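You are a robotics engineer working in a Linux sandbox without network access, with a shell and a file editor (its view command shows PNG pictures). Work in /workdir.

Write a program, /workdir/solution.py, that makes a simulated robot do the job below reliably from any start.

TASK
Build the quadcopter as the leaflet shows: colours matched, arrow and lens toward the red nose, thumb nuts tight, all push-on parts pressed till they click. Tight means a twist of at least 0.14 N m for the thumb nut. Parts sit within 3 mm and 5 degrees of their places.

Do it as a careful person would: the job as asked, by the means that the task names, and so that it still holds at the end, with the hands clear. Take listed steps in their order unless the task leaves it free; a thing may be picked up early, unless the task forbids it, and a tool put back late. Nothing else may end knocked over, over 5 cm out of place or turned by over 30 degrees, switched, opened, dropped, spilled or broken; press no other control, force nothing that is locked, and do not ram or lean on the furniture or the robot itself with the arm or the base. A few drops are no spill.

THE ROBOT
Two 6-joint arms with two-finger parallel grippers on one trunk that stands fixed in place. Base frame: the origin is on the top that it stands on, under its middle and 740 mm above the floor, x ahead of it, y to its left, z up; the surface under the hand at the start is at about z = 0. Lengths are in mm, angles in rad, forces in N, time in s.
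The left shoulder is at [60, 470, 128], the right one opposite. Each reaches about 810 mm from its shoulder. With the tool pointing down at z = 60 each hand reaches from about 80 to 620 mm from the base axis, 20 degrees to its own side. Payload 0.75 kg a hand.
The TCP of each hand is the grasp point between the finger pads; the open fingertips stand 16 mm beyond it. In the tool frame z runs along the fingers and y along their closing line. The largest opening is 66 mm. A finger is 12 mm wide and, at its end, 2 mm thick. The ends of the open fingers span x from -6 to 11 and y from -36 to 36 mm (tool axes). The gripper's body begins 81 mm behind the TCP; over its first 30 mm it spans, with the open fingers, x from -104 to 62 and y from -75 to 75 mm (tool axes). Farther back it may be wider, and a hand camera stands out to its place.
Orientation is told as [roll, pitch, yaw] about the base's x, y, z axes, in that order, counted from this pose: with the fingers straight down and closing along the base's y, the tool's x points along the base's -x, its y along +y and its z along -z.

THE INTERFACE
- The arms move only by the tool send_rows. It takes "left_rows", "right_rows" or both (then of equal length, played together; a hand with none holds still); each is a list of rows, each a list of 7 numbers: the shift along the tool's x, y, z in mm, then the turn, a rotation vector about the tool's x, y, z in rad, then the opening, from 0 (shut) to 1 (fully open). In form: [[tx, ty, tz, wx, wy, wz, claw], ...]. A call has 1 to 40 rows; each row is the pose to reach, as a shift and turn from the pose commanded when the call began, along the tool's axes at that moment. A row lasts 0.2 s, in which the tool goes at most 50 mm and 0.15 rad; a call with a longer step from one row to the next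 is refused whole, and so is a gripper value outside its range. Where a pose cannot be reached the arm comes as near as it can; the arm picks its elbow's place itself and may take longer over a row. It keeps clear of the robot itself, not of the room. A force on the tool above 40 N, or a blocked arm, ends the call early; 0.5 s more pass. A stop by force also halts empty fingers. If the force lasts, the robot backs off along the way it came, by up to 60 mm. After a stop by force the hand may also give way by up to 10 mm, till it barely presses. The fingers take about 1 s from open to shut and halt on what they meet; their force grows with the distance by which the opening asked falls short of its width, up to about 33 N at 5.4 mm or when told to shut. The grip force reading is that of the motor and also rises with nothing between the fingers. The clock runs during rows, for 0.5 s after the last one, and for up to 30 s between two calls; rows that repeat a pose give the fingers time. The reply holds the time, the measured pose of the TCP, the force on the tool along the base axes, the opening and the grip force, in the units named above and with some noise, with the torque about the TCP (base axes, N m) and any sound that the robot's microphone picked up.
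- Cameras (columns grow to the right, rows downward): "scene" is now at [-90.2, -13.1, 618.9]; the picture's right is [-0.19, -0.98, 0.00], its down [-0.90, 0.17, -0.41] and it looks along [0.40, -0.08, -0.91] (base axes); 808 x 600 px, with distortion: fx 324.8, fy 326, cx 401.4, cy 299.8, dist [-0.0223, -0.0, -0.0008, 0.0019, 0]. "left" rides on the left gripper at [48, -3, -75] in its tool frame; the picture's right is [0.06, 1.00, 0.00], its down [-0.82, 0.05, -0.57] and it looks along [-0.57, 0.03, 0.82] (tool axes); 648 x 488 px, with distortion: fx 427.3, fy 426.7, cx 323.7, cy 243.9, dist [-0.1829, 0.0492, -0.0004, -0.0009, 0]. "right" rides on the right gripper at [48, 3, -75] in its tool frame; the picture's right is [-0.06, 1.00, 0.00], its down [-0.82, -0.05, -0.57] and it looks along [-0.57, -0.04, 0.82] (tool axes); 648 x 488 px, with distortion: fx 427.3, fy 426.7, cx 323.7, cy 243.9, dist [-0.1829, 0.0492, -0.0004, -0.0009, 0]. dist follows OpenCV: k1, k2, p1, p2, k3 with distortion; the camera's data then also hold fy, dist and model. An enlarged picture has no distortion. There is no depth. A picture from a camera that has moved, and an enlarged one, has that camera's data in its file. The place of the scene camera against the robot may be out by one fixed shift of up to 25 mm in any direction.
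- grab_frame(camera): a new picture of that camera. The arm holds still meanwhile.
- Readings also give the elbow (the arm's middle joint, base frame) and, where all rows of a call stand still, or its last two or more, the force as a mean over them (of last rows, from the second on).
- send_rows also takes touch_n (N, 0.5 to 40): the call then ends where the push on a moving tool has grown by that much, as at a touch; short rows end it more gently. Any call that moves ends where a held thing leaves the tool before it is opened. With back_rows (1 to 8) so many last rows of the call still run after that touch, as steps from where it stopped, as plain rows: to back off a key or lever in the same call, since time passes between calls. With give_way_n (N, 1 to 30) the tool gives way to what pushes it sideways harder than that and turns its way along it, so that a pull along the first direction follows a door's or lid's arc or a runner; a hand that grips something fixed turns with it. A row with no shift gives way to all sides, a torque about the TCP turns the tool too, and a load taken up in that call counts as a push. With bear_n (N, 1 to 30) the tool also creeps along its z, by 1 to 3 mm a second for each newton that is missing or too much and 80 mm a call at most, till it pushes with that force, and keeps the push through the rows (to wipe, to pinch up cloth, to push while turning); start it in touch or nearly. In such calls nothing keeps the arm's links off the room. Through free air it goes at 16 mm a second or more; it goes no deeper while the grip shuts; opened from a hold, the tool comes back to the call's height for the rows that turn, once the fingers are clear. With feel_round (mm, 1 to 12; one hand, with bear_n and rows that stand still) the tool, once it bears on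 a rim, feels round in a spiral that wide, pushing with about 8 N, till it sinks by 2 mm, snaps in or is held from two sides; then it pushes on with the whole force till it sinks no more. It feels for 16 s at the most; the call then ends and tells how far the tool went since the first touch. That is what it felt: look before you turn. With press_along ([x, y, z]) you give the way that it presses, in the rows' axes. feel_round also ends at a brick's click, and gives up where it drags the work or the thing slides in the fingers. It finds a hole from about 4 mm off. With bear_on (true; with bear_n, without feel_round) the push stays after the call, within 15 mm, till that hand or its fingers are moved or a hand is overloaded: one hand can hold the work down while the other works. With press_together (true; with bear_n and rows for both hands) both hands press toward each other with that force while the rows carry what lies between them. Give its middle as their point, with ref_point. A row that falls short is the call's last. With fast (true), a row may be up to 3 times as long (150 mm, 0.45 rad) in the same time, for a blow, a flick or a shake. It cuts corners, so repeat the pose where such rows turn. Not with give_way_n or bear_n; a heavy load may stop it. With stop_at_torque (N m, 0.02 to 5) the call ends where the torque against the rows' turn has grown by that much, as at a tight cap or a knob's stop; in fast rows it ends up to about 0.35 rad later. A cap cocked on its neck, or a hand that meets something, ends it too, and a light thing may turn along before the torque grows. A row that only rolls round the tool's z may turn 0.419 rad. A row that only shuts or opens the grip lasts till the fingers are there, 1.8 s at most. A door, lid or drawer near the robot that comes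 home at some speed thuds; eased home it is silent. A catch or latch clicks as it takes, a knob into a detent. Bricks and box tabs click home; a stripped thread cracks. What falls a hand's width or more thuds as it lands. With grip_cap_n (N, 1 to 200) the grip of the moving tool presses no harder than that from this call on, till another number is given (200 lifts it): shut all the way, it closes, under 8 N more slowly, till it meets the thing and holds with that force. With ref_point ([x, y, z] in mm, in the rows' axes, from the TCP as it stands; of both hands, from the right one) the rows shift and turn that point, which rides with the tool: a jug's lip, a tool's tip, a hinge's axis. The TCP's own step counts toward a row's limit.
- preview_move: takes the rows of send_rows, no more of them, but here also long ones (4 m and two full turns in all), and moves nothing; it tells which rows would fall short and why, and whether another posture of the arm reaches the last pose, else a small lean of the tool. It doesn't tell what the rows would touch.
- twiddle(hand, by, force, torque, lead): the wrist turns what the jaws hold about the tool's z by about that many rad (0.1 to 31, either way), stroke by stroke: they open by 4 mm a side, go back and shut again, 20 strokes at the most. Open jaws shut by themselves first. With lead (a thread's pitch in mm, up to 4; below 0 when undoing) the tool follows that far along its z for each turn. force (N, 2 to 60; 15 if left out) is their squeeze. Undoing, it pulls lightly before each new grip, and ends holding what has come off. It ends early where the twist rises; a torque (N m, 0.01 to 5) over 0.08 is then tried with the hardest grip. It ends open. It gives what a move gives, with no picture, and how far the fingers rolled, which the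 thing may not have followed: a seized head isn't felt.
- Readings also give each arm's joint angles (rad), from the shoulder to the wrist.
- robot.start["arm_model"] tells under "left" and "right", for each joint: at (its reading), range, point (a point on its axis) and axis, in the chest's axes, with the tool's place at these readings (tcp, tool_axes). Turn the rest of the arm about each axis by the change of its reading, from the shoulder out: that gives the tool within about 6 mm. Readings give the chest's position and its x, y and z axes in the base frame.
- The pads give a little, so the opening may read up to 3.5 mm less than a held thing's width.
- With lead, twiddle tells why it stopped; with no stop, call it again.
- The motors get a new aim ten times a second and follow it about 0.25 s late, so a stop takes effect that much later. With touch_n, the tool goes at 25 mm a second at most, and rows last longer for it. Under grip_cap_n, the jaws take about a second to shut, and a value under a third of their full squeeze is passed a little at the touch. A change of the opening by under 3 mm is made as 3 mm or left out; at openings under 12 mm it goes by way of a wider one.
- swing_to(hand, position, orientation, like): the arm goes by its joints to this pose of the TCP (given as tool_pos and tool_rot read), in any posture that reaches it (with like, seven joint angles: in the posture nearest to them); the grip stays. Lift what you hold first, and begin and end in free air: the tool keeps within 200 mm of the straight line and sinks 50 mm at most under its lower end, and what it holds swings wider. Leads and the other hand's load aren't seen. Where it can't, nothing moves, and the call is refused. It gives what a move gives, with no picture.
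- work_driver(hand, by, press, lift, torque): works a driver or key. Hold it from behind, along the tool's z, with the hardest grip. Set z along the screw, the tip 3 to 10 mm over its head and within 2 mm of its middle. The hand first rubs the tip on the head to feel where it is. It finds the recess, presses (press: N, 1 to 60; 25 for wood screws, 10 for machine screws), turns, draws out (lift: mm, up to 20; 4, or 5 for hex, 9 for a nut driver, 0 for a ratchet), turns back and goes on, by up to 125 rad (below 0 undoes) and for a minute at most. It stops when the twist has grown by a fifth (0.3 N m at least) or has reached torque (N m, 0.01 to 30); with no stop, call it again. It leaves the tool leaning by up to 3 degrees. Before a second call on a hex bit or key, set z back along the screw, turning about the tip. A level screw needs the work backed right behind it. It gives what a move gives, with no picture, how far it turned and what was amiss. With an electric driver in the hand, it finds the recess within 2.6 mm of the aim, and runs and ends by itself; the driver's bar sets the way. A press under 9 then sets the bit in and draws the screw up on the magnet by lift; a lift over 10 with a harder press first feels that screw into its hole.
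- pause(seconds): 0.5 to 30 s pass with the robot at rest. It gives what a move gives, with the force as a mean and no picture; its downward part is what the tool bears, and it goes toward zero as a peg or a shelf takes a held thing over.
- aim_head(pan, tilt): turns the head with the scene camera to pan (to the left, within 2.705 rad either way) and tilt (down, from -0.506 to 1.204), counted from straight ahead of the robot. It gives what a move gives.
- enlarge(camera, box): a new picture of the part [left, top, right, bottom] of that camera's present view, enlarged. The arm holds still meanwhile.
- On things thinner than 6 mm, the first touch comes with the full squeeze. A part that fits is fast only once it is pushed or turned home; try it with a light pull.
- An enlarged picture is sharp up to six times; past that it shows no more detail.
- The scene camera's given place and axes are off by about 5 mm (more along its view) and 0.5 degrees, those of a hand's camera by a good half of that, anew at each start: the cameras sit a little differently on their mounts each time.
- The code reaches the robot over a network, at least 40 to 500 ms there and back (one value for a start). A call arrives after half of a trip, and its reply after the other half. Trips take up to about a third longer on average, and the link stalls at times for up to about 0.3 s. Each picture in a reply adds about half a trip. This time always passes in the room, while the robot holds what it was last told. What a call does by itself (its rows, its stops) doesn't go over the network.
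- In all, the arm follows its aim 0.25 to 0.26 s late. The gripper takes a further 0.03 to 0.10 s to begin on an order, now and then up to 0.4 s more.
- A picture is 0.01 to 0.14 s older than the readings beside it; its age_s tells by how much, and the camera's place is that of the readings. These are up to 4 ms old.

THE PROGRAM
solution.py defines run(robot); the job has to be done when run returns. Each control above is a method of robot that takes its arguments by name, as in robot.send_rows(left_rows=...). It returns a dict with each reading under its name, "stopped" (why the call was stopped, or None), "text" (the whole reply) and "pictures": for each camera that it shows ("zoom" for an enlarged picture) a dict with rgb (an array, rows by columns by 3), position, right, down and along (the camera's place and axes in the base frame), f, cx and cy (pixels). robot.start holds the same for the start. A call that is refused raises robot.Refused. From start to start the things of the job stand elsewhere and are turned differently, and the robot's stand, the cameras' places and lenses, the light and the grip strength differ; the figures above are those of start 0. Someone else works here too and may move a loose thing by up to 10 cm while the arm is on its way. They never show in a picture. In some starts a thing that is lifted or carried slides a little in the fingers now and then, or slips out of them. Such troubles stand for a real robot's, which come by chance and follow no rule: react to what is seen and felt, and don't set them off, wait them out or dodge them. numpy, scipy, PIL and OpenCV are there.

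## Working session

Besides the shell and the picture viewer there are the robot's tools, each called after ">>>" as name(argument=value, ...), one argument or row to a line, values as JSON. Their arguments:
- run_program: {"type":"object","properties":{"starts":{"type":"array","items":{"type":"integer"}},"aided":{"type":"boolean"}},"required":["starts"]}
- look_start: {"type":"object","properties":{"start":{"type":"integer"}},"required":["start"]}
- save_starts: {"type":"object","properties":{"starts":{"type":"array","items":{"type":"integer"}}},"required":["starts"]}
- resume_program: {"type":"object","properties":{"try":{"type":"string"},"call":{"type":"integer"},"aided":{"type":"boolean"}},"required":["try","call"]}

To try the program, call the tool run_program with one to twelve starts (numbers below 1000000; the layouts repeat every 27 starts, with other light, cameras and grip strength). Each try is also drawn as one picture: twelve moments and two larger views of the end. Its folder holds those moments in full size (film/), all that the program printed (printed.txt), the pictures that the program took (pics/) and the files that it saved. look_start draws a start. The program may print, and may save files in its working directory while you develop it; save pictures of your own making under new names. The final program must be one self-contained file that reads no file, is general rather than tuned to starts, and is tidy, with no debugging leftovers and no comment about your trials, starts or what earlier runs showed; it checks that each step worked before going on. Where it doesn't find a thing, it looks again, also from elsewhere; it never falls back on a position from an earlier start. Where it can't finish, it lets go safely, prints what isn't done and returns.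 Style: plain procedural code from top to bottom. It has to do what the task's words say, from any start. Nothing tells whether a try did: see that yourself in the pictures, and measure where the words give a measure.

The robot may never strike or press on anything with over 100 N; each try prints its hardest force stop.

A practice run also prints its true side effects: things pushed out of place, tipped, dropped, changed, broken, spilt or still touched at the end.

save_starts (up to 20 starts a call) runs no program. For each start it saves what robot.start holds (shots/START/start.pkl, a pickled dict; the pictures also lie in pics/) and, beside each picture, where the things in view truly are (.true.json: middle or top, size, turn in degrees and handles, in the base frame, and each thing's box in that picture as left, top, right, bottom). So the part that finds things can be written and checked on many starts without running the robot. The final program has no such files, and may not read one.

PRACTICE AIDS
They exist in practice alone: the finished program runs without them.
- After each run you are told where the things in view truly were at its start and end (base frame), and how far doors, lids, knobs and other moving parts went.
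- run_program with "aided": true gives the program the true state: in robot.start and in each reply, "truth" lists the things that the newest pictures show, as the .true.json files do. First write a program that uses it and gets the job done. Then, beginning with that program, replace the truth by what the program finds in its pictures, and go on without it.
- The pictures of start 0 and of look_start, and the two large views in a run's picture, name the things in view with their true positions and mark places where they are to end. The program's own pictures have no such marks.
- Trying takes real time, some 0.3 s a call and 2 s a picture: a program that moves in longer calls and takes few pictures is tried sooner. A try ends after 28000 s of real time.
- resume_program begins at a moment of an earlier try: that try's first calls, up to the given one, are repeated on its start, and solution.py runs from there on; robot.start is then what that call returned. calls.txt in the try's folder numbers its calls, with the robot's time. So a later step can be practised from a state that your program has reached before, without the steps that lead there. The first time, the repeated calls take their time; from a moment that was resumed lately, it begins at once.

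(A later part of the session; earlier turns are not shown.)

```bash
cd /workdir/dev; cat a_geo.py b_solid.py c_colour.py c_see.py
```

```text
"""Builds the quadcopter of the leaflet with two arms, guided by the hand cameras.

Poses are 4 x 4 matrices, lengths are in mm. Every part is modelled as a few convex solids whose
outlines are fitted to the pictures; the same fits teach how far the arms lie off their readings.
"""
import cv2
import numpy as np
from scipy.ndimage import gaussian_filter1d
from scipy.spatial import ConvexHull
from scipy.spatial.transform import Rotation

PI = np.pi
UP = np.array([0.0, 0.0, 1.0])
HANDS = ("left", "right")
inv = np.linalg.inv
norm = np.linalg.norm


# ---------------------------------------------------------------- poses

def shift(x, y=0.0, z=0.0):
    pose = np.eye(4)
    pose[:3, 3] = x if np.ndim(x) else (x, y, z)
    return pose


def turn(x, y=0.0, z=0.0):
    pose = np.eye(4)
    pose[:3, :3] = cv2.Rodrigues(np.array(x if np.ndim(x) else (x, y, z), float))[0]
    return pose


def turn_of(pose):
    return Rotation.from_matrix(pose[:3, :3]).as_rotvec()


def apply(pose, points):
    return np.asarray(points, float) @ pose[:3, :3].T + pose[:3, 3]


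def nudged(pose, step):
    """The pose shifted by step[:3] and turned about its own origin by step[3:], in base axes."""
    out = turn(step[3:]) @ pose
    out[:3, 3] = pose[:3, 3] + step[:3]
    return out


def gap(pose, goal):
    """The step that nudges pose into goal."""
    return np.r_[goal[:3, 3] - pose[:3, 3], turn_of(goal @ inv(pose))]


def yaw_of(pose):
    return np.arctan2(pose[1, 0] - pose[0, 1], pose[0, 0] + pose[1, 1])


def wrapped(angle, period=2 * PI):
    return (angle + period / 2) % period - period / 2


def unit(vectors):
    return vectors / np.maximum(norm(vectors, axis=-1, keepdims=True), 1e-9)


# ---------------------------------------------------------------- shapes

def solid(points, colour):
    """A convex solid: its corners, face planes and edges (two ends and two face normals each)."""
    points = np.array(points, float)
    hull = ConvexHull(points)
    planes, face = np.unique(np.round(hull.equations, 4) + 0.0, axis=0, return_inverse=True)
    edges = [np.r_[points[tri[k - 1]], points[tri[k - 2]], hull.equations[i, :3], hull.equations[j, :3]]
             for i, tri in enumerate(hull.simplices) for k, j in enumerate(hull.neighbors[i])
             if j > i and face[i] != face[j]]
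    middle = (points.min(0) + points.max(0)) / 2
    return dict(points=points, planes=planes, edges=np.array(edges), colour=colour,
                middle=middle, radius=norm(points - middle, axis=1).max())


def depth_in(solids, points):
    """How deep the deepest of the points lies in the solids; negative: about how far outside."""
    return max(-(points @ s["planes"][:, :3].T + s["planes"][:, 3]).max(1).min() for s in solids)


def block(x0, x1, y0, y1, z0, z1, bevel=0.0):
    low, high = np.array([x0, y0, z0], float), np.array([x1, y1, z1], float)
    signs = np.array([(i, j, k) for i in (-1, 1) for j in (-1, 1) for k in (-1, 1)])
    return np.vstack([(low + high) / 2 + signs * ((high - low) / 2 - bevel * (1 - axis)) for axis in np.eye(3)])


def lathe(profile, x=0.0, y=0.0, sides=20):
    angles = np.arange(sides) * 2 * PI / sides
    return np.array([(x + r * np.cos(a), y + r * np.sin(a), z) for r, z in profile for a in angles])


def drum(r, z0, z1, x=0.0, y=0.0, bevel=0.0):
    return lathe([(r - bevel, z0), (r, z0 + bevel), (r, z1 - bevel), (r - bevel, z1)], x, y)


def slab(corners, z0, z1):
    return np.array([(x, s * y, z) for x, y in corners for s in (-1, 1) for z in (z0, z1)])


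# ---------------------------------------------------------------- colours

MAT_RGB = np.array([126.0, 150.0, 123.0])
# hue and its tolerance (degrees), range of saturation, range of brightness
HUES = dict(orange=(-33, 20, 0.11, 1, 25, 300), red=(-2, 15, 0.15, 1, 25, 300), yellow=(-70, 22, 0.11, 1, 40, 300),
            purple=(64, 30, 0.07, 1, 20, 300), blue=(122, 25, 0.10, 1, 20, 300), green=(-146, 25, 0.15, 1, 20, 300),
            mat=(-130, 32, 0.045, 0.16, 45, 300), black=(0, 999, -1, 0.12, -50, 78), grey=(0, 75, -1, 0.12, 60, 300),
            white=(0, 999, -1, 0.07, 150, 300))
DARK = ["black", "finger"]


def ramp(value, width):
    return np.clip(0.5 + value / width, 0, 1)


def likeness(rgb, colour):
    """How well (0 to 1) white-balanced pixels match a named colour."""
    hue, tolerance, sat_low, sat_high, dim, bright = HUES[colour]
    total = rgb.sum(-1)
    u, v = (rgb[..., 0] - rgb[..., 1]) / (total + 30), (rgb[..., 2] - rgb[..., 1]) / (total + 30)
    sat = np.hypot(u, v)
    like = ramp(tolerance - np.abs(wrapped(np.degrees(np.arctan2(v, u)) - hue, 360)), 12)
    if colour == "grey":
        like = ramp(u + v + 0.06, 0.05)
    return (like * ramp(sat - sat_low, 0.04) * ramp(sat_high - sat, 0.04)
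            * ramp(total / 3 - dim, 24) * ramp(bright - total / 3, 24))


def white_balance(rgb):
    """Gains that bring the mat in a picture to its usual colour."""
    pixels = rgb[::4, ::4].reshape(-1, 3)
    red, green, blue = pixels.T
    mat = pixels[(green > 60) & (green > 1.03 * red) & (green < 1.45 * red) & (green > 1.07 * blue) & (green < 1.6 * blue)]
    return (MAT_RGB / np.median(mat, 0) if len(mat) > 200 else np.ones(3)).astype(np.float32)


# ---------------------------------------------------------------- seeing

def picture(raw):
    """A camera picture with its lens data."""
    rgb = raw["rgb"].astype(np.float32)
    return dict(rgb=rgb, f=raw["f"], fy=raw.get("fy", raw["f"]), cx=raw["cx"], cy=raw["cy"],
                dist=np.array(raw.get("dist", np.zeros(5)), float), gain=white_balance(rgb))


def to_pixels(pic, rays):
    """Pixel positions of rays given as (x / z, y / z) in the camera's frame."""
    x, y = rays[..., 0], rays[..., 1]
    k1, k2, p1, p2, _ = pic["dist"]
    r2 = x * x + y * y
    radial = 1 + r2 * (k1 + r2 * k2)
    return np.stack([pic["cx"] + pic["f"] * (x * radial + 2 * p1 * x * y + p2 * (r2 + 2 * x * x)),
                     pic["cy"] + pic["fy"] * (y * radial + 2 * p2 * x * y + p1 * (r2 + 2 * y * y))], -1)


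def to_rays(pic, pixels):
    lens = np.array([[pic["f"], 0, pic["cx"]], [0, pic["fy"], pic["cy"]], [0, 0, 1]])
    return cv2.undistortPoints(np.array(pixels, float).reshape(-1, 1, 2), lens, pic["dist"]).reshape(-1, 2)


def in_frame(pic, pixels, margin):
    rows, cols = pic["rgb"].shape[:2]
    return ((pixels > margin) & (pixels < (cols - 1 - margin, rows - 1 - margin))).all(-1)


def first_hits(things, rays):
    """Depth and running number of the first solid on each ray; things are (solids, pose in the camera)."""
    depth, which, number = np.full(len(rays), np.inf), np.full(len(rays), -1), 0
    rays = np.c_[rays, np.ones(len(rays))]
    square = (rays * rays).sum(1)
    for solids, pose in things:
        eye, ways = inv(pose)[:3, 3], rays @ pose[:3, :3]
        for s in solids:
            to_middle = s["middle"] - eye
            near = np.flatnonzero(to_middle @ to_middle - (ways @ to_middle) ** 2 / square < s["radius"] ** 2)
            if len(near):
                slope = ways[near] @ s["planes"][:, :3].T
                t = -(s["planes"][:, :3] @ eye + s["planes"][:, 3]) / np.where(slope == 0, 1e-12, slope)
                enter, leave = np.where(slope < 0, t, 0).max(1), np.where(slope < 0, np.inf, t).min(1)
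                hit = (enter < leave) & (enter < depth[near])
                depth[near[hit]], which[near[hit]] = enter[hit], number
            number += 1
    return depth, which


def outline(pic, solids, pose, others=(), step=5.0):
    """Visible points on the solids' outlines, about step pixels apart; poses are in the camera's frame."""
    eye = inv(pose)[:3, 3]
    edges = np.vstack([s["edges"] for s in solids])
    owner = np.repeat(np.arange(len(solids)), [len(s["edges"]) for s in solids])
    sight = edges[:, :3] - eye
    rim = ((sight * edges[:, 6:9]).sum(1) > 0) != ((sight * edges[:, 9:]).sum(1) > 0)
    a, b = apply(pose, edges[:, :3]), apply(pose, edges[:, 3:6])
    rim &= (a[:, 2] > 8) & (b[:, 2] > 8)
    edges, owner, a, b = edges[rim], owner[rim], a[rim], b[rim]
    along = b[:, :2] / b[:, 2:] - a[:, :2] / a[:, 2:]
    length = np.minimum(norm(along, axis=1) * pic["f"], 1500)
    ends = np.cumsum(length)
    marks = np.arange(step / 2, length.sum(), step)
    i = np.searchsorted(ends, marks)
    points = edges[i, 3:6] + (edges[i, :3] - edges[i, 3:6]) * ((ends[i] - marks) / length[i])[:, None]
    seen = apply(pose, points)
    rays, owner = seen[:, :2] / seen[:, 2:], owner[i]
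    normals = unit(along[i, ::-1] * (1, -1))
    centres = apply(pose, [s["points"].mean(0) for s in solids])[owner]
    outward = (normals * (seen[:, 2:] * rays - centres[:, :2] + rays * (centres[:, 2:] - seen[:, 2:]))).sum(1)
    normals *= np.sign(outward)[:, None]
    keep = in_frame(pic, to_pixels(pic, rays), 4) & (norm(rays, axis=1) < 1.3)
    points, rays, normals, owner, depth = points[keep], rays[keep], normals[keep], owner[keep], seen[keep, 2]
    things = [(solids, pose), *others]
    colours = np.array([s["colour"] for group, _ in things for s in group] + ["mat"])
    hit_depth, hit = first_hits(things, np.vstack([rays + normals * d / pic["f"] for d in (-0.7, 2.0)]))
    inner, outer = colours[hit].reshape(2, -1)
    keep = (hit[:len(rays)] == owner) & (inner != outer) & (hit_depth[len(rays):] > depth * (1 - 8 / pic["f"]) - 1)
    keep &= (inner != "vague") & (inner != "side") & (outer != "vague") & ~(np.isin(inner, DARK) & np.isin(outer, DARK))
    return dict(points=points[keep], rays=rays[keep], normals=normals[keep], owner=owner[keep],
                inner=inner[keep], outer=outer[keep])


def edge_candidates(pic, rim, reach):
    """Up to four likely edges across each outline point: their offsets in pixels and their merits."""
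    offsets = np.arange(-reach - 4, reach + 5)
    line = rim["rays"][:, None] + rim["normals"][:, None] * offsets[:, None] / pic["f"]
    sideways = rim["normals"][:, None, ::-1] * (1, -1) / pic["f"]
    profile = 0
    for k in (-1.2, 0, 1.2):
        pixels = to_pixels(pic, line + k * sideways).astype(np.float32)
        profile = profile + cv2.remap(pic["rgb"], pixels, None, cv2.INTER_CUBIC, borderMode=cv2.BORDER_REPLICATE) / 3
    slope = norm(gaussian_filter1d(profile, 0.9, axis=1, order=1), axis=2)
    inner, outer = np.ones((2, *slope.shape))
    for colour in set(rim["inner"]) & set(HUES):
        rows = rim["inner"] == colour
        like = likeness(profile[rows] * pic["gain"], colour)
        inner[rows] = 0.08 + 0.92 * like
        outer[rows] = 1 - 0.92 * like
    for colour in set(rim["outer"]) & set(HUES):
        rows = rim["outer"] == colour
        like = likeness(profile[rows] * pic["gain"], colour)
        outer[rows] *= 0.4 + 0.6 * like
        inner[rows] *= 1 - 0.6 * like * ~np.isin(rim["inner"][rows], ["steel"])[:, None]
    before, here, after = slope[:, 3:-5], slope[:, 4:-4], slope[:, 5:-3]
    merit = ((here >= before) & (here > after)) * here ** 2 / (here ** 2 + 6.0 ** 2)
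    merit = merit * np.maximum(inner[:, 1:-7], inner[:, 2:-6]) * np.maximum(outer[:, 7:-1], outer[:, 6:-2])
    merit *= np.sqrt(here / np.maximum(cv2.dilate(here, np.ones((1, 9))), 1e-6))
    place = offsets[4:-4] + np.clip((after - before) / (2 * (2 * here - before - after) + 1e-6), -0.5, 0.5)
    best = np.argsort(-merit, axis=1)[:, :4]
    return np.take_along_axis(place, best, 1), np.take_along_axis(merit, best, 1)


def fit(pics, camera, solids, pose, spread, others=(), reaches=(14, 6, 3), axes=None, prior=None):
    """Moves pose till the solids' outlines lie on the pictures' edges.

    spread tells how far (mm, rad, along axes) the pose may be from prior. Returns the pose, the share of
    the outline that was found, the number of outline points and the information matrix of the pictures.
    """
    prior = pose if prior is None else prior
    basis = np.kron(np.eye(2), np.eye(3) if axes is None else axes[:3, :3])
    stiffness = basis @ np.diag(1 / np.square(spread)) @ basis.T
    view = inv(camera)
    others = [(group, view @ place) for group, place in others]
    found, information = np.zeros(1), np.zeros((6, 6))
    for reach in reaches:
        columns = []
        for pic in pics:
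            rim = outline(pic, solids, view @ pose, others, 7.0 if reach > 6 else 4.0)
            if len(rim["rays"]):
                columns.append((rim["points"], rim["rays"], rim["normals"], np.full(len(rim["rays"]), pic["f"]),
                                *edge_candidates(pic, rim, reach)))
        if sum(len(c[0]) for c in columns) < 8:
            return pose, 0.0, 0, np.zeros((6, 6))
        points, rays, normals, focal, places, merits = (np.concatenate(c) for c in zip(*columns))
        for width in np.geomspace(reach * 0.7, max(reach * 0.2, 0.8), 5):
            seen = apply(view @ pose, points)
            now = seen[:, :2] / seen[:, 2:]
            scale = focal / seen[:, 2]
            misses = places - (((now - rays) * normals).sum(1) * focal)[:, None]
            weights = merits / (1 + misses ** 2 / (width ** 2 + (0.12 * scale[:, None]) ** 2)) ** 2
            best = weights.argmax(1)[:, None]
            miss, found = np.take_along_axis(misses, best, 1)[:, 0], np.take_along_axis(weights, best, 1)[:, 0]
            pull = (np.c_[normals, -(normals * now).sum(1)] * scale[:, None]) @ view[:3, :3]
            slopes = np.c_[pull, np.cross(points @ pose[:3, :3].T, pull)]
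            weight = found / (0.16 + (0.08 * scale) ** 2 + 0.1 * width ** 2) * min(1, 60 / len(points))
            information = slopes.T * weight @ slopes
            pose = nudged(pose, np.linalg.solve(information + stiffness,
                                                slopes.T * weight @ miss + stiffness @ gap(pose, prior)))
    return pose, float(np.mean(np.minimum(found * 2, 1))), len(found), information
```

```bash
cd /workdir/dev; cat d_kin.py e_parts.py f_find.py
```

```text
# ---------------------------------------------------------------- the arms

SHOULDER = dict(left=np.array([60.0, 470.0, 128.0]), right=np.array([60.0, -470.0, 128.0]))
UPPER_ARM, FOREARM, WRIST_TO_TCP = np.array([59.55, 0.0, 300.0]), 300.0, 200.0
FINGERS_DOWN = np.diag([-1.0, 1.0, -1.0, 1.0])
JOINT_AXES = np.array([UP, (0, 1, 0), (0, 1, 0), UP, (0, 1, 0), UP])
JOINT_LOW = np.array([-3.05, -1.81, 0.04, -3.05, -1.83, -3.05])
JOINT_HIGH = np.array([3.05, 1.22, 3.10, 3.05, 2.19, 3.05])


def links(hand, joints):
    """The frames after each of the six joints, and then the tool's."""
    offsets = (SHOULDER[hand], (0, 0, 0), UPPER_ARM, FOREARM * UP, (0, 0, 0), (0, 0, 0))
    frames = [np.eye(4)]
    for offset, axis, angle in zip(offsets, JOINT_AXES, joints):
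        frames.append(frames[-1] @ shift(offset) @ turn(axis * angle))
    return frames[1:] + [frames[-1] @ shift(0, 0, WRIST_TO_TCP)]


def jacobian(hand, joints):
    frames = links(hand, joints)
    axes = np.array([frame[:3, :3] @ axis for frame, axis in zip(frames, JOINT_AXES)])
    return np.c_[np.cross(axes, [frames[6][:3, 3] - frame[:3, 3] for frame in frames[:6]]), axes].T


def joints_for(hand, tool):
    """The joint angles (elbow up) that put the tool there; the arm stretched out if it is too far."""
    x, y, z = tool[:3, 3] - WRIST_TO_TCP * tool[:3, 2] - SHOULDER[hand]
    upper, span = norm(UPPER_ARM), norm((x, y, z))
    bend = np.arccos(np.clip((span ** 2 - upper ** 2 - FOREARM ** 2) / (2 * upper * FOREARM), -1, 1))
    lean = np.arctan2(np.hypot(x, y), z) - np.arctan2(FOREARM * np.sin(bend), upper + FOREARM * np.cos(bend))
    waist, crank = np.arctan2(y, x), np.arctan2(UPPER_ARM[0], UPPER_ARM[2])
    w = (turn(0, 0, waist) @ turn(0, lean + bend, 0)).T @ tool
    return np.array([waist, lean - crank, bend + crank, np.arctan2(w[1, 2], w[0, 2]),
                     np.arccos(np.clip(w[2, 2], -1, 1)), np.arctan2(w[2, 1], -w[2, 0])])


def lever(offset):
    """Carries a small shift and turn over to a point at this offset."""
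    matrix = np.eye(6)
    matrix[:3, 3:] = np.cross(offset, np.eye(3))
    return matrix


def weight_levers(hand, joints):
    """The levers (in 100 mm) by which the hand's weight turns each joint."""
    return -(lever(-120 * links(hand, joints)[6][:3, 2]) @ jacobian(hand, joints))[2] / 100


# ---------------------------------------------------------------- the parts

STUD_CIRCLE, MOTOR_REACH, DECK_TOP = 48.0, 62.0, 21.0
CORNERS = [turn(0, 0, PI / 4 + k * PI / 2) for k in range(4)]
CORNER_COLOURS = ("purple", "orange", "purple", "orange")
FINGER = [(9.25, -0.06, 15.75), (9.25, 1.49, 15.75), (-0.78, -0.06, 15.75), (-0.78, 1.49, 15.75),
          (19.5, 5.7, -40.8), (19.5, 29.7, -40.8), (-28.7, 7.75, -60.8), (-28.7, 60, -60.8)]


def capsule(x0, x1, r, z0, z1, bevel=0.0):
    end = drum(r, z0, z1, x1, 0, bevel)
    return np.vstack([end[end[:, 0] > x1 - 0.01], block(x0, x1, -r, r, z0, z1, bevel)])


def rounded(x0, x1, y, corner, z0, z1):
    return slab([(x + side * corner * a, y - corner * b) for x, side in ((x0, 1), (x1, -1))
                 for a, b in ((0, 1), (0.3, 0.3), (1, 0))], z0, z1)


def fingers(opening, colour="finger"):
    return [solid([(x, side * (opening / 2 + y), z) for x, y, z in FINGER], colour) for side in (-1, 1)]


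def body_shape(_):
    shape = [(slab([(29.8, 14), (14, 29.8), (-29.8, 14), (-14, 29.8)], 2.75, 8), "black"),
             (slab([(30.5, 12.8), (61.9, 12.8), (81.7, 0.01)], 3.5, 7.4), "red"), (drum(15, 0, 2.75), "vague")]
    for corner, colour in zip(CORNERS, CORNER_COLOURS):
        shape += [(apply(corner, points), name) for points, name in (
            (capsule(20, 47.9, 13.8, 2.75, 8, 0.5), "black"),
            (block(33, 55, 9.4, 12.45, 8, 12, 0.6), colour), (block(33, 55, -12.45, -9.4, 8, 12, 0.6), colour),
            (lathe([(2.5, 8), (2.5, 27.8), (1.7, 28.8)], STUD_CIRCLE), "steel"))]
    return shape


def arm_shape(colour):
    x = MOTOR_REACH
    return [(block(-10, x, -9.05, 9.05, 0, 9.05, 0.5), colour), (drum(14.2, 0, 9.05, x, 0, 0.5), colour),
            (drum(5, -8, 0, x, 0, 0.5), colour), (drum(11, 9.05, 13.1, x), "vague"),
            (drum(12.95, 13.1, 28.2, x, 0, 1.05), "black"), (lathe([(2.5, 28.2), (2.5, 34.5), (1.5, 36.2)], x), "steel"),
            (drum(3.08, 9.05, 9.07), "hole"), (block(20, x - 11, -2.6, 2.6, 9.05, 10.2), "vague")]


def deck_shape(_):
    shape = []
    for z0, z1, colour in ((3.95, 4, "grey"), (0, 3.95, "side")):
        shape += [(rounded(-74.2, 60, 21.95, 6.2, z0, z1), colour), (block(-22, 22, -27.9, 27.9, z0, z1), colour),
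                  (apply(turn(0, 0, PI), capsule(50, 84.8, 9.85, z0, z1)), colour)]
        shape += [(apply(corner, capsule(20, 47.8, 9.8, z0, z1)), colour) for corner in CORNERS]
    shape += [(apply(corner, drum(3.18, 4, 4.02, STUD_CIRCLE)), "hole") for corner in CORNERS]
    for x, length, width, top in ((0, 17.85, 17.85, 8), (47, 12.8, 12.8, 8), (-48, 23, 17.9, 14)):
        shape += [(block(x - length, x + length, -width, width, 4, top - 0.05), "wall"),
                  (block(x - length, x + length, -width, width, top - 0.05, top), "top")]
    return shape + [(lathe([(2.4, 4), (2.4, 10.6), (1.4, 12.1)], -85), "yellow")]


def nut_shape(_):
    return [(drum(7, 0, 3), "side"), (drum(9.8, 3, 13), "side"),
            (drum(9.7, 13, 13.02), "top"), (drum(2.85, 13.02, 13.04), "hole")]


def controller_shape(_):
    return [(block(-15, 15, -15, 15, 0, 8.7, 0.8), "black"), (block(-15, 15, -15, 15, 8.7, 13.2, 0.4), "green"),
            (slab([(12.05, 0.01), (2, 8.2)], 13.2, 13.3), "white"), (slab([(-8.05, 3.05), (2, 3.05)], 13.2, 13.3), "white")]


def canopy_shape(_):
    return [(np.vstack([rounded(-half, half, half, 3.1, z0, z1)
                        for half, z0, z1 in ((21, 0, 15.7), (17.8, 21, 21), (10.25, 24.2, 24.2))]), "yellow")]


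def battery_shape(_):
    return [(block(-20, 20, -14.9, 14.9, 0, 25.9, 1.9), "blue")]


def camera_shape(_):
    lens = lathe([(6.4, 10), (6.4, 17.6), (4.9, 19.1)])
    return [(block(-10, 10, -10, 10, 0, 22, 1.2), "red"), (apply(shift(0, 0, 14) @ turn(0, PI / 2, 0), lens), "black")]


def antenna_shape(_):
    return [(drum(8, 0, 8.9, bevel=0.5), "black"), (drum(7.95, 8.9, 15.9, bevel=1.2), "black"),
            (drum(2.1, 15.9, 36.3), "black"), (drum(6.85, 36.3, 46, bevel=1.1), "black")]


def propeller_shape(colour):
    twist = turn(0.36 if colour == "orange" else -0.36, 0, 0)
    blade = apply(shift(0, 0, 5.6) @ twist, slab([(6, 1.85), (14, 6.45), (27, 7.9), (41, 6.25), (50, 2.5)], -0.5, 0.5))
    hub = lathe([(7.45, 0), (7.45, 10.85), (6.9, 14.3), (4.75, 16.9), (0.5, 17.75)])
    return [(hub, colour), (blade, colour), (blade * (-1, -1, 1), colour)]


SHAPES = dict(body=body_shape, arm=arm_shape, deck=deck_shape, nut=nut_shape, controller=controller_shape,
              canopy=canopy_shape, battery=battery_shape, camera=camera_shape, antenna=antenna_shape,
              propeller=propeller_shape)
# kind, the colour that it is looked for by, how many there are
KIT = [("body", "red", 1), ("arm", "orange", 2), ("arm", "purple", 2), ("deck", "grey", 1), ("nut", "top", 4),
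       ("controller", "green", 1), ("canopy", "yellow", 1), ("battery", "blue", 1), ("camera", "red", 1),
       ("antenna", "black", 1), ("propeller", "orange", 2), ("propeller", "purple", 2)]
# the turn about its z after which a part looks the same, where that is not a full one
SYMMETRY = dict(nut=0, antenna=0, canopy=PI / 2, battery=PI, propeller=PI)


def resting(solids, tilt):
    """The pose of a part that lies on the table at this tilt, with its middle over the origin."""
    points = apply(tilt, np.vstack([s["points"] for s in solids]))
    return shift(-(points.min(0) + points.max(0)) * (0.5, 0.5, 0) - UP * points[:, 2].min()) @ tilt


def new_part(kind, colour):
    solids = [solid(points, name) for points, name in SHAPES[kind](colour)]
    rest = resting(solids, turn(0, dict(arm=-0.1, antenna=PI / 2 + 0.035).get(kind, 0), 0))
    points = np.vstack([s["points"] for s in solids])
    middle = (points.min(0) + points.max(0)) / 2
    return dict(kind=kind, colour=colour, solids=solids, upright=rest, rest=rest, middle=middle,
                radius=norm(points - middle, axis=1).max(), place="table", pose=None, merit=0.0)


# ---------------------------------------------------------------- searching a picture

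def silhouette(things, lens, size):
    """Paints solids, the highest last; gives the running number of the solid at each pixel, or -1."""
    canvas = np.full(size, -1, np.int16)
    for number, (points, _) in sorted(enumerate(things), key=lambda thing: thing[1][1]):
        cv2.fillConvexPoly(canvas, cv2.convexHull(np.round(lens(points) * 16).astype(np.int32)), number, cv2.LINE_8, 4)
    return canvas


def hidden_pixels(pic, things):
    """Where in the picture the things, given in the camera's frame, block the view."""
    mask = np.zeros(pic["rgb"].shape[:2], np.float32)
    rows, cols = np.mgrid[0:mask.shape[0]:4, 0:mask.shape[1]:4]
    hit = first_hits(things, to_rays(pic, np.c_[cols.ravel(), rows.ravel()]))[1] >= 0
    mask[::4, ::4] = hit.reshape(rows.shape)
    return cv2.dilate(mask, np.ones((11, 11)))


def colour_maps(rgb, colours):
    """For each colour, how well the pixels agree with it, from -1 to 1."""
    mat = likeness(rgb, "mat")
    plain = dict(hole=likeness(rgb, "black"), vague=0.5 + 0 * mat, side=0.7 - 0.4 * mat)
    return {c: 2 * (likeness(rgb, c) if c in HUES else plain.get(c, 1 - mat)).astype(np.float32) - 1 for c in colours}


def scan(shot, part, poses, reach):
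    """Tries the poses, each shifted by up to reach mm; gives (score, pose) pairs, the best first."""
    pic, camera = shot["pics"][0], shot["camera"]
    centres = np.array([apply(pose, part["middle"]) for pose in poses])
    centre = centres.mean(0)
    along = unit(centre - camera[:3, 3])
    right = unit(np.cross(camera[:3, 1], along))
    view = shift(camera[:3, 3])
    view[:3, :3] = np.c_[right, np.cross(along, right), along]
    distance = norm(centre - camera[:3, 3])
    grain = max(part["radius"] / 22, 0.7 * distance / pic["f"])
    half = int((1.15 * part["radius"] + norm(centres - centre, axis=1).max()) / grain) + 4
    slack = int(reach / grain) + 1
    rows, cols = np.mgrid[-half - slack:half + slack + 1, -half - slack:half + slack + 1] * grain
    rays = np.dstack([cols, rows, distance + 0 * rows]) @ (camera[:3, :3].T @ view[:3, :3]).T
    rays = np.clip(rays[..., :2] / np.maximum(rays[..., 2:], 1), -1.3, 1.3)
    pixels = to_pixels(pic, rays).astype(np.float32)
    rgb = cv2.remap(pic["rgb"], pixels, None, cv2.INTER_LINEAR) * pic["gain"]
    known = 1 - cv2.remap(shot["hidden"], pixels, None, cv2.INTER_LINEAR, borderValue=1)
    colours = [s["colour"] for s in part["solids"]]
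    maps = {c: m * known for c, m in colour_maps(rgb, {*colours, "mat"}).items()}
    to_view, results = inv(view), []

    def lens(points):
        seen = apply(to_view, points)
        return seen[:, :2] / seen[:, 2:] * distance / grain + half

    for pose in poses:
        placed = [apply(pose, s["points"]) for s in part["solids"]]
        canvas = silhouette([(p, p[:, 2].max()) for p in placed], lens, (2 * half + 1,) * 2)
        inside = (canvas >= 0).astype(np.float32)
        masks = {c: np.isin(canvas, [i for i, name in enumerate(colours) if name == c]).astype(np.float32)
                 for c in set(colours)}
        masks["mat"] = cv2.dilate(inside, np.ones((7, 7))) - inside
        weights = {c: np.sqrt(m.sum()) * (c != "vague") for c, m in masks.items()}
        score = sum(cv2.matchTemplate(maps[c], masks[c], cv2.TM_CCORR) / weight
                    for c, weight in weights.items() if weight) / sum(weights.values())
        row, col = np.unravel_index(score.argmax(), score.shape)
        ray = view[:3, :3] @ ((col - slack) * grain, (row - slack) * grain, distance)
        moved = camera[:3, 3] + ray * (centre[2] - camera[2, 3]) / ray[2] - centre
        results.append((float(score.max()), shift(moved) @ pose))
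    return sorted(results, key=lambda result: -result[0])


def all_turns(part, spot, rest):
    """The part resting over the spot, turned every way that looks different."""
    period = SYMMETRY.get(part["kind"], 2 * PI) if rest[2, 2] ** 2 > 0.8 else 2 * PI
    return [shift(spot[0], spot[1]) @ turn(0, 0, yaw) @ rest for yaw in np.arange(0, period + 0.01, PI / 12)[:-1 if period else 1]]


def blobs(shot, colour):
    """Patches of a colour that lie on the mat: their places on the table and their areas."""
    pic, camera = shot["pics"][0], shot["camera"]
    small = cv2.resize(pic["rgb"], None, fx=0.5, fy=0.5, interpolation=cv2.INTER_AREA) * pic["gain"]
    free = shot["hidden"][::2, ::2] == 0
    if "mat" not in shot:
        shot["mat"] = (likeness(small, "mat") > 0.5) & free
    mask = ((colour_maps(small, [colour])[colour] > 0) & free).astype(np.uint8)
    count, labels, stats, middles = cv2.connectedComponentsWithStats(cv2.morphologyEx(mask, cv2.MORPH_CLOSE, np.ones((3, 3))))
    found = []
    for k in np.flatnonzero(stats[1:, 4] > 5) + 1:
        ray = np.r_[to_rays(pic, middles[k] * 2 + 0.5)[0], 1]
        way = camera[:3, :3] @ ray
        depth = (12 - camera[2, 3]) / min(way[2], -0.01)
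        spot, area = camera[:3, 3] + way * depth, stats[k, 4] * (2 * depth / pic["f"]) ** 2
        if -60 < spot[0] < 760 and abs(spot[1]) < 760 and 50 < area < 15000:
            blob = (labels == k).astype(np.uint8)
            around = (cv2.dilate(blob, np.ones((3, 3)), iterations=int(4 * pic["f"] / depth) + 1) > blob) & free
            if shot["mat"][around].sum() > 0.25 * around.sum():
                found.append((spot, area))
    return found


# the area in mm2 that a part shows of the colour it is looked for by
AREAS = dict(body=(300, 1800), arm=(250, 3000), deck=(1500, 15000), nut=(50, 700), controller=(200, 1600),
             canopy=(500, 4000), battery=(400, 3500), camera=(150, 1400), antenna=(80, 1200), propeller=(200, 2200))


def sightings(shot, part):
    """Everything in the picture that looks like the part: (score, pose) pairs, the best first."""
    low, high = AREAS[part["kind"]]
    found = []
    for spot, area in blobs(shot, part["colour"]):
        if low < area < high:
            anchor = apply(part["rest"], (52, 0, 0)) * (1, 1, 0) if part["kind"] == "body" else np.zeros(3)
            poses = all_turns(part, spot, shift(-anchor) @ part["rest"])
            found.append(scan(shot, part, poses, 0.5 * part["radius"] + 4)[0])
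    found.sort(key=lambda result: -result[0])
    return [(score, pose) for k, (score, pose) in enumerate(found)
            if all(norm(apply(pose, part["middle"]) - apply(other, part["middle"])) > 15 for _, other in found[:k])]
```

```bash
cd /workdir/dev; cat g_map.py h_world.py i_move.py
```

```text
# ---------------------------------------------------------------- the map

# An arm's error terms, with their usual values and spreads: six joint offsets, the sag of four joints,
# the fingers' place on the wrist, the stand's place, and a remainder that holds near one posture only.
ERROR_USUAL = np.r_[0, 0.003, 0, 0, 0, 0, 0, 0.001, 0.02, 0, -0.6, 0, -0.4, 0, 0, 0, 0, 1.3, 0, 0, np.zeros(6)]
ERROR_SPREAD = np.r_[0.012, 0.008, 0.006, 0.035, 0.028, 0.02, 0.001, 0.001, 0.04, 0.005,
                     0.4, 0.3, 1.2, 0.003, 0.003, 5, 2.5, 1.2, 0.003, 0.007, [0.6] * 3, [0.003] * 3]
TERMS = dict(left=np.arange(26), right=np.arange(26, 52))


def tool_reading(w, hand):
    pose = shift(w["reply"][hand + "_tool_pos"])
    pose[:3, :3] = Rotation.from_euler("xyz", w["reply"][hand + "_tool_rot"]).as_matrix()
    return pose @ FINGERS_DOWN


def joint_reading(w, hand):
    return joints_for(hand, tool_reading(w, hand))


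def fading(w, hand, joints):
    return np.exp(-norm((joints - w["looked"][hand]) * (1, 1, 1, 1, 1, 0.3)) / 0.7)


def true_tool(w, hand, joints=None):
    """Where the tool truly is when the joints read so."""
    joints = joint_reading(w, hand) if joints is None else joints
    terms = w["error"][TERMS[hand]]
    sag = np.r_[0, terms[6:10] * weight_levers(hand, joints)[1:5], 0]
    tool = links(hand, joints + terms[:6] + sag)[6] @ nudged(np.eye(4), np.r_[terms[10:15], 0])
    stand = lever(tool[:3, 3] - SHOULDER[hand])[:, :5]
    return nudged(tool, stand @ terms[15:20] + fading(w, hand, joints) * terms[20:])


def error_slopes(hand, joints):
    """How the true tool pose changes with each error term."""
    slopes, tool = jacobian(hand, joints), links(hand, joints)[6]
    return np.c_[slopes, (slopes * weight_levers(hand, joints))[:, 1:5], np.kron(np.eye(2), tool[:3, :3])[:, :5],
                 lever(tool[:3, 3] - SHOULDER[hand])[:, :5], np.eye(6)]


def reading_for(w, hand, tool):
    """What the arm reads when the tool is truly there."""
    reading = tool
    for _ in range(4):
        joints = joints_for(hand, reading)
        reading = tool @ inv(true_tool(w, hand, joints)) @ links(hand, joints)[6]
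    return reading


def doubt(w, part, spread):
    """Loosens the map's hold on a part by this spread (mm, rad)."""
    w["cov"][part["slot"], part["slot"]] += np.square(spread)


def put_on_map(w, part, pose, rest=None, spread=(50, 50, 0.15, 0.003, 0.003, 0.5)):
    """Enters a part as resting on the table about there."""
    part["rest"] = part["upright"] if rest is None else rest
    middle = apply(pose, part["middle"])
    flat = turn(0, 0, yaw_of(pose @ inv(part["rest"]))) @ part["rest"]
    part["pose"] = shift((middle - apply(flat, part["middle"])) * (1, 1, 0)) @ flat
    w["cov"][part["slot"]] = w["cov"][:, part["slot"]] = 0
    doubt(w, part, spread)


def lying(w, *but):
    """The parts known to lie on the table, the drone among them."""
    return [part for part in w["parts"] if part["pose"] is not None and not any(part is other for other in but)]


def surprise(w, shot, part, seen):
    """A sighting's departure from the map, the slopes of that departure, and its covariance."""
    slopes = np.zeros((6, len(w["cov"])))
    slopes[:, part["slot"]] = np.eye(6)
    slopes[:, TERMS[shot["hand"]]] = (-lever(part["pose"][:3, 3] - shot["tool"][:3, 3])
                                      @ error_slopes(shot["hand"], shot["joints"]))
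    return gap(part["pose"], seen), slopes, slopes @ w["cov"] @ slopes.T


def learn(w, shot, part, seen, information):
    """Folds a sighting into the map and the arm's error terms, unless it fits neither."""
    sight = apply(seen, part["middle"]) - shot["camera"][:3, 3]
    noise = np.diag(np.square([0.1] * 3 + [0.002 + 0.1 / part["radius"]] * 3))
    noise[:3, :3] += np.outer(sight, sight) * (0.002 + 0.1 / part["radius"]) ** 2
    miss, slopes, cov = surprise(w, shot, part, seen)
    weight = np.linalg.solve(np.eye(6) + information @ (noise + cov), information)
    if miss @ weight @ miss > 60:
        return False
    gain = w["cov"] @ slopes.T @ weight / max(1, miss @ weight @ miss / 15)
    step = gain @ miss
    w["cov"] = w["cov"] - gain @ slopes @ w["cov"]
    w["cov"] = (w["cov"] + w["cov"].T) / 2
    w["error"] += step[:len(w["error"])]
    for other in lying(w):
        other["pose"] = nudged(other["pose"], step[other["slot"]])
    shot["tool"] = true_tool(w, shot["hand"], shot["joints"])
    shot["camera"] = shot["tool"] @ w["mount"][shot["hand"]]
    return True


# ---------------------------------------------------------------- looking

def camera_pose(raw):
    pose = shift(raw["position"])
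    pose[:3, :3] = Rotation.from_matrix(np.array([raw["right"], raw["down"], raw["along"]]).T).as_matrix()
    return pose


def find_mount(w, hand, raw):
    """The camera's true place on the tool, from the fingers in its picture; None if they aren't made out."""
    given = inv(camera_pose(raw)) @ tool_reading(w, hand)
    tool, quality, _, _ = fit([picture(raw)], np.eye(4), fingers(w["reply"][hand + "_opening"], "black"), given,
                              [3, 3, 3, 0.004, 0.004, 0.004], reaches=(40, 25, 14, 6, 3))
    return inv(tool), quality


def take_shot(w, hand, zoom_on=None, span=45.0):
    """A picture by the hand's camera and, if a point is given, an enlarged one of the span around it."""
    joints = joint_reading(w, hand)
    fade, remainder = fading(w, hand, joints), TERMS[hand][20:]
    w["error"][remainder] *= fade
    w["cov"][remainder] *= fade
    w["cov"][:, remainder] *= fade
    w["cov"][remainder, remainder] += (1.02 - fade ** 2) * ERROR_SPREAD[20:] ** 2
    w["looked"][hand] = joints
    tool = true_tool(w, hand)
    pic = picture(w["robot"].grab_frame(camera=hand)["pictures"][hand])
    jaws = fingers(w["reply"][hand + "_opening"])
    shot = dict(hand=hand, joints=joints, tool=tool, camera=tool @ w["mount"][hand], pics=[pic], jaws=jaws)
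    shot["hidden"] = hidden_pixels(pic, [(jaws, inv(w["mount"][hand]))])
    if zoom_on is not None:
        seen = apply(inv(shot["camera"]), zoom_on)
        size = np.array(pic["rgb"].shape[1::-1])
        half = size * min(0.5, span * pic["f"] / seen[2] / size[1])
        middle = np.clip(to_pixels(pic, seen[:2] / seen[2]), half, size - half)
        box = [int(edge) for edge in (*(middle - half), *(middle + half))]
        shot["pics"].append(dict(picture(w["robot"].enlarge(camera=hand, box=box)["pictures"]["zoom"]), gain=pic["gain"]))
    return shot


def in_the_way(w, shot, part):
    """The things that may hide the part or stand behind it, as (solids, pose) pairs."""
    things = [(shot["jaws"], shot["tool"])]
    held = w["held"][shot["hand"]]
    if held is not None and held is not part:
        things.append((held["solids"], shot["tool"] @ held["grip"]))
    where = shot["tool"][:3, 3] if held is part else (w["body"]["pose"] if part["pose"] is None else part["pose"])[:3, 3]
    return things + [(other["solids"], other["pose"]) for other in lying(w, part)
                     if norm(other["pose"][:2, 3] - where[:2]) < other["radius"] + part["radius"] + 40]


def in_view(shot, point, margin=15):
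    seen = apply(inv(shot["camera"]), point)
    if seen[2] < 20 or norm(seen[:2]) > 1.2 * seen[2]:
        return False
    col, row = to_pixels(shot["pics"][0], seen[:2] / seen[2])
    return in_frame(shot["pics"][0], np.array([col, row]), margin) and not shot["hidden"][int(row), int(col)]


def refine(w, shot, part, pose, spread=(10, 10, 10, 0.07, 0.07, 0.15)):
    """Fits a part's outline, starting from this pose; gives the pose, the fit's quality and its information."""
    others = in_the_way(w, shot, part)
    found, quality, count, information = fit(shot["pics"][:1], shot["camera"], part["solids"], pose, spread, others, (10, 5, 3))
    if len(shot["pics"]) > 1:
        found, quality, count, information = fit(shot["pics"], shot["camera"], part["solids"], found, spread, others,
                                                 (6, 4), prior=pose)
    return found, quality * min(1, count / 20), information


def observe(w, shot, part, reach=0.0):
    """Checks that a part lies where the map has it, give or take reach mm, and improves the map by it."""
    pose = part["pose"]
    if reach:
        score, pose = scan(shot, part, [pose], reach)[0]
        if score < 0.25:
            return False
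    spread = np.hypot(3 * np.sqrt(np.diag(surprise(w, shot, part, pose)[2])), [2 + reach / 3] * 3 + [0.02] * 3)
    pose, quality, information = refine(w, shot, part, pose, spread)
    say('  observe', name_of(part), quality, deg(gap(part["pose"], pose)))  #D
    return quality > 0.4 and learn(w, shot, part, pose, information)


def alike(part, other):
    return (part["kind"], part["colour"]) == (other["kind"], other["colour"])


def nearest_look(part, pose):
    """Of the poses in which the part looks as it does in this one, that nearest to its pose on the map."""
    period = SYMMETRY.get(part["kind"], 2 * PI)
    twist = yaw_of(inv(pose) @ part["pose"])
    return pose @ turn(0, 0, twist - wrapped(twist, period) if period else twist)


def part_of_another(part, pose, others):
    """Whether what looks like this part is rather a piece of a larger one; others are (part, pose) pairs."""
    return any(other["radius"] > part["radius"]
               and depth_in(other["solids"], apply(inv(place) @ pose, [part["middle"]])) > -7 for other, place in others)


def take_stock(w, shot):
    """Enters all that a picture shows of the loose parts into the map."""
    loose = [part for part in w["parts"] if part["place"] == "table"]
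    found = []
    for k, part in enumerate(loose):
        if not any(alike(part, other) for other in loose[:k]):
            for score, pose in sightings(shot, part):
                if score > 0.3:
                    pose, quality, _, information = fit(shot["pics"][:1], shot["camera"], part["solids"], pose,
                                                        [15, 15, 15, 0.08, 0.08, 0.2], [(shot["jaws"], shot["tool"])],
                                                        (10, 5, 3))
                    if score * quality > (0.37 if part["kind"] == "nut" else 0.24):
                        found.append((score * quality, part, pose, information))
    camera, matched = shot["camera"], []
    for merit, sample, pose, information in sorted(found, key=lambda f: -f[1]["radius"] - f[0]):
        pose = shot["camera"] @ inv(camera) @ pose
        twins = [part for part in loose if alike(part, sample) and not any(part is other for other in matched)]
        if not twins or part_of_another(sample, pose, [(other, other["pose"]) for other in lying(w)]):
            continue
        part = min(twins, key=lambda twin: np.inf if twin["pose"] is None else norm(twin["pose"][:2, 3] - pose[:2, 3]))
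        if part["pose"] is None or not learn(w, shot, part, nearest_look(part, pose), information):
            if part["pose"] is None or norm(apply(part["pose"], part["middle"]) - apply(pose, part["middle"])) > 18:
                part = min(twins, key=lambda twin: twin["merit"])
            if merit < part["merit"]:
                continue
            put_on_map(w, part, pose)
            learn(w, shot, part, pose, information)
        part["merit"] = max(part["merit"], merit)
        matched.append(part)
    for part in lying(w):
        if part_of_another(part, part["pose"], [(other, other["pose"]) for other in matched]):
            part.update(pose=None, merit=0.0)


def new_world(robot):
    """All that is known at the start."""
    parts = [new_part(kind, colour) for kind, colour, count in KIT for _ in range(count)]
    for k, part in enumerate(parts):
        part["slot"] = 52 + 6 * k + np.arange(6)
    w = dict(robot=robot, reply=robot.start, parts=parts, body=parts[0], error=np.tile(ERROR_USUAL, 2),
             cov=np.diag(np.r_[ERROR_SPREAD, ERROR_SPREAD, np.zeros(6 * len(parts))] ** 2))
    w["body"]["bare"] = w["body"]["solids"]
    w["aim"] = {hand: tool_reading(w, hand) for hand in HANDS}
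    w["looked"] = {hand: joint_reading(w, hand) for hand in HANDS}
    w["mount"] = {hand: find_mount(w, hand, robot.start["pictures"][hand])[0] for hand in HANDS}
    w["claw"], w["held"] = dict.fromkeys(HANDS, 1.0), dict.fromkeys(HANDS)
    w["free"] = np.zeros(LEAFLET_GRID.shape[:2], np.uint8)
    return w


# ---------------------------------------------------------------- moving

FULL_OPENING, TRAVEL_HEIGHT = 66.0, 150.0
JOINT_STIFFNESS = np.array([43.0, 265.0, 227.0, 10.4, 37.0, 10.4])
TIP = np.array([3.5, 0.0, 16.0])


class Setback(Exception):
    """A step did not go as it should."""


def play(hand, joints):
    """By how much each joint trails its command: the middle and half the width of its friction band."""
    load = weight_levers(hand, joints)[1]
    return np.array([0, 10 - 5 * load, 2, 0, -5, 0]) / 1000, np.array([1.6, 4 + 1.65 * abs(load), 6, 3, 3.5, 1.6]) / 1000


def trailing(hand, joints, aims):
    """What the joints will read after these commands."""
    for aim in aims:
        wanted = joints_for(hand, aim)
        middle, half = play(hand, wanted)
        joints = np.clip(joints, wanted - middle - half, wanted - middle + half)
    return joints


def take_reply(w, hand, reply, reset):
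    """Keeps a reply; reset tells that the robot has set its command to where the hand is."""
    w["reply"] = reply
    if reset:
        joints = joint_reading(w, hand)
        w["aim"][hand] = links(hand, joints + play(hand, joints)[0])[6]
    return reply


def send(w, hand, aims, opening=None, free=True, **options):
    """Sends the commanded poses as rows and tells whether they all ran; free: nothing should be in the way."""
    if opening is not None:
        w["claw"][hand] = float(np.clip(opening / FULL_OPENING, 0, 1))
    expected, back = trailing(hand, joint_reading(w, hand), aims), inv(w["aim"][hand])
    rows = [[*(back @ aim)[:3, 3].tolist(), *turn_of(back @ aim).tolist(), w["claw"][hand]] for aim in aims]
    reply = w["robot"].send_rows(**{hand + "_rows": rows}, **options)
    cut = bool(reply["stopped"]) or "out of reach" in reply["text"]
    w["aim"][hand] = aims[-1]
    take_reply(w, hand, reply, cut)
    if free and not cut:
        trust = 0.5 if norm(gap(inv(back), aims[-1])[:3]) < 20 else 0.9
        w["aim"][hand] = links(hand, joints_for(hand, aims[-1]) + trust * (joint_reading(w, hand) - expected))[6]
    dbg_reply(w, hand, reply, expected)  #D
    return not cut


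def set_jaws(w, hand, opening, **options):
    return send(w, hand, [w["aim"][hand]] * 2, opening, free=False, **options)


def leg(hand, start, end, straight):
    """Poses after start up to end, a row's step apart: along a straight line, or else joint by joint."""
    first, last, step = joints_for(hand, start), joints_for(hand, end), gap(start, end)
    for count in range(1, 200):
        poses = [nudged(start, step * t) if straight else links(hand, first + (last - first) * t)[6]
                 for t in np.linspace(0, 1, count + 1)]
        steps = np.array([gap(a, b) for a, b in zip(poses, poses[1:])])
        if norm(steps[:, :3], axis=1).max() < 42 and norm(steps[:, 3:], axis=1).max() < 0.13:
            break
    return poses[1:]


def follow(w, hand, aims, opening=None):
    for first in range(0, len(aims), 20):
        batch = aims[first:first + 20]
        if not send(w, hand, batch + batch[-1:], opening):
            raise Setback(f"the {hand} arm's move was cut short")


def aim_to_reach(w, hand, goal, joints):
    """The command that brings the joints from these readings to the tool's goal."""
    wanted = joints_for(hand, reading_for(w, hand, goal))
    middle, half = play(hand, wanted)
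    return links(hand, wanted + middle + half * np.clip((wanted - joints) / 0.002, -1, 1))[6]


def move_to(w, hand, goal, opening=None):
    """A short straight move to a true pose of the tool."""
    follow(w, hand, leg(hand, w["aim"][hand], aim_to_reach(w, hand, goal, joint_reading(w, hand)), True), opening)


def shifts_to(w, hand, point, places):
    """Commands that only shift the tool and take its point through the places, friction allowed for."""
    aim, joints, aims = w["aim"][hand], joint_reading(w, hand), []
    for place in places:
        tool, slopes = true_tool(w, hand, joints), jacobian(hand, joints)
        wanted = joints_for(hand, aim)
        middle, half = play(hand, wanted)
        to_joints, to_point = inv(jacobian(hand, wanted))[:, :3], (lever(tool[:3, :3] @ point) @ slopes)[:3]
        way, step = place - apply(tool, point), np.zeros(3)
        for _ in range(150):
            lag = wanted + to_joints @ step - middle - joints
            step += 0.3 * (way - to_point @ (lag - np.clip(lag, -half, half)))
        aim = shift(step * min(1, 45 / max(norm(step), 1e-6))) @ aim
        joints = trailing(hand, joints, [aim])
        aims.append(aim)
    return aims


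def step_to(w, hand, point, place, free=True):
    """One small step of the tool's point toward a place; gives what is left of the way."""
    if not send(w, hand, shifts_to(w, hand, point, [place]) * 2, free=free):
        raise Setback(f"the {hand} hand met something")
    return place - apply(true_tool(w, hand), point)


def steer(w, hand, point, place, tolerance, stride=4.0):
    """Brings the tool's point to the place in strides, and then sideways to within the tolerance."""
    start = apply(true_tool(w, hand), point)
    count = int(np.ceil(norm(place - start) / stride + 0.01))
    for k in range(1, count + 8):
        miss = step_to(w, hand, point, start + (place - start) * np.minimum(k / count * np.array([1.5, 1.5, 1]), 1))
        if k >= count and norm(miss * (1, 1, 0.4)) < tolerance * (1 + 0.1 * (k - count)):
            break
    return miss


def sink(w, hand, point, way, stride=2.0):
    """Moves the tool's point by way without correcting, so that what it meets can guide it."""
    start = apply(true_tool(w, hand), point)
    shares = np.linspace(0, 1, int(np.clip(norm(way) / stride, 1, 30)) + 2)[1:]
    aims = shifts_to(w, hand, point, start + shares[:, None] * way)
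    return send(w, hand, aims + aims[-1:], free=False)


def pressing(w, hand, point, force):
    """The command under which the tool, held up at its point where it is, presses down with this force."""
    joints = joint_reading(w, hand)
    levers = -(lever(tool_reading(w, hand)[:3, :3] @ point) @ jacobian(hand, joints))[2] / 1000
    middle, half = play(hand, joints)
    return links(hand, joints + middle + levers * force / JOINT_STIFFNESS + half * np.clip(levers * force, -1, 1))[6]


def press(w, hand, point, force):
    """Goes over gently to pressing straight down with the force; none lets go of the push."""
    start, step = w["aim"][hand], gap(w["aim"][hand], pressing(w, hand, point, force))
    aims = [nudged(start, step * share) for share in np.linspace(0, 1, int(norm(step[:3]) / 4) + 3)[1:]]
    return send(w, hand, aims + aims[-1:] * 2, free=False)


def wrist_of(hand, tool):
    return tool[:3, 3] - WRIST_TO_TCP * tool[:3, 2] - SHOULDER[hand]


def within_reach(hand, tool, span=596.0):
    """The tool drawn toward the shoulder as far as the arm's length demands."""
    wrist = wrist_of(hand, tool)
    excess = norm(wrist[:2]) - np.sqrt(span ** 2 - wrist[2] ** 2)
    return shift(-max(excess, 0) * unit(wrist * (1, 1, 0))) @ tool


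def lifted(hand, tool):
    return within_reach(hand, shift(0, 0, max(TRAVEL_HEIGHT - tool[2, 3], 0)) @ tool)


def in_the_clear(hand, tool):
    """The nearest pose where the hand can swing and roll clear of the pole, the leaflet and its own base."""
    x, y, _ = wrist_of(hand, tool)
    waist, reach = np.arctan2(y, x), np.hypot(x, y)
    around = shift(SHOULDER[hand])
    return (around @ turn(0, 0, np.clip(waist, -1.2, 1.2)) @ shift(np.clip(reach, 240, 420) - reach)
            @ turn(0, 0, -waist) @ inv(around) @ tool)


def travel(w, hand, goal, opening=None):
    """Takes the tool up, across and down to a true pose."""
    start, end = w["aim"][hand], reading_for(w, hand, goal)
    stops = [start, lifted(hand, start), lifted(hand, end)]
    if norm(gap(start, end) * (1, 1, 0, 200, 200, 200)) > 90:
        stops[2:2] = [in_the_clear(hand, stop) for stop in stops[1:]]
    aims = [aim for k, (a, b) in enumerate(zip(stops, stops[1:])) if norm(a - b) > 0.01 for aim in leg(hand, a, b, k == 0)]
    last = aim_to_reach(w, hand, goal, joints_for(hand, stops[-1]))
    follow(w, hand, aims + leg(hand, stops[-1], last, True), opening)


def station(hand, inward, reach, height, tilt=0.0, roll=0.0):
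    """A pose by the waist's turn toward the middle, the distance from the shoulder and the lean outward."""
    side = 1 if hand == "right" else -1
    return (shift(*SHOULDER[hand][:2]) @ turn(0, 0, side * inward) @ shift(reach, 0, height) @ turn(0, -tilt, 0)
            @ FINGERS_DOWN @ turn(0, 0, -side * roll))


def park(w, hand):
    goal = station(hand, 0, 280, 260)
    if norm(tool_reading(w, hand)[:3, 3] - goal[:3, 3]) > 50:
        travel(w, hand, goal)


def make_room_for(w, hand):
    park(w, HANDS[1 - HANDS.index(hand)])
```

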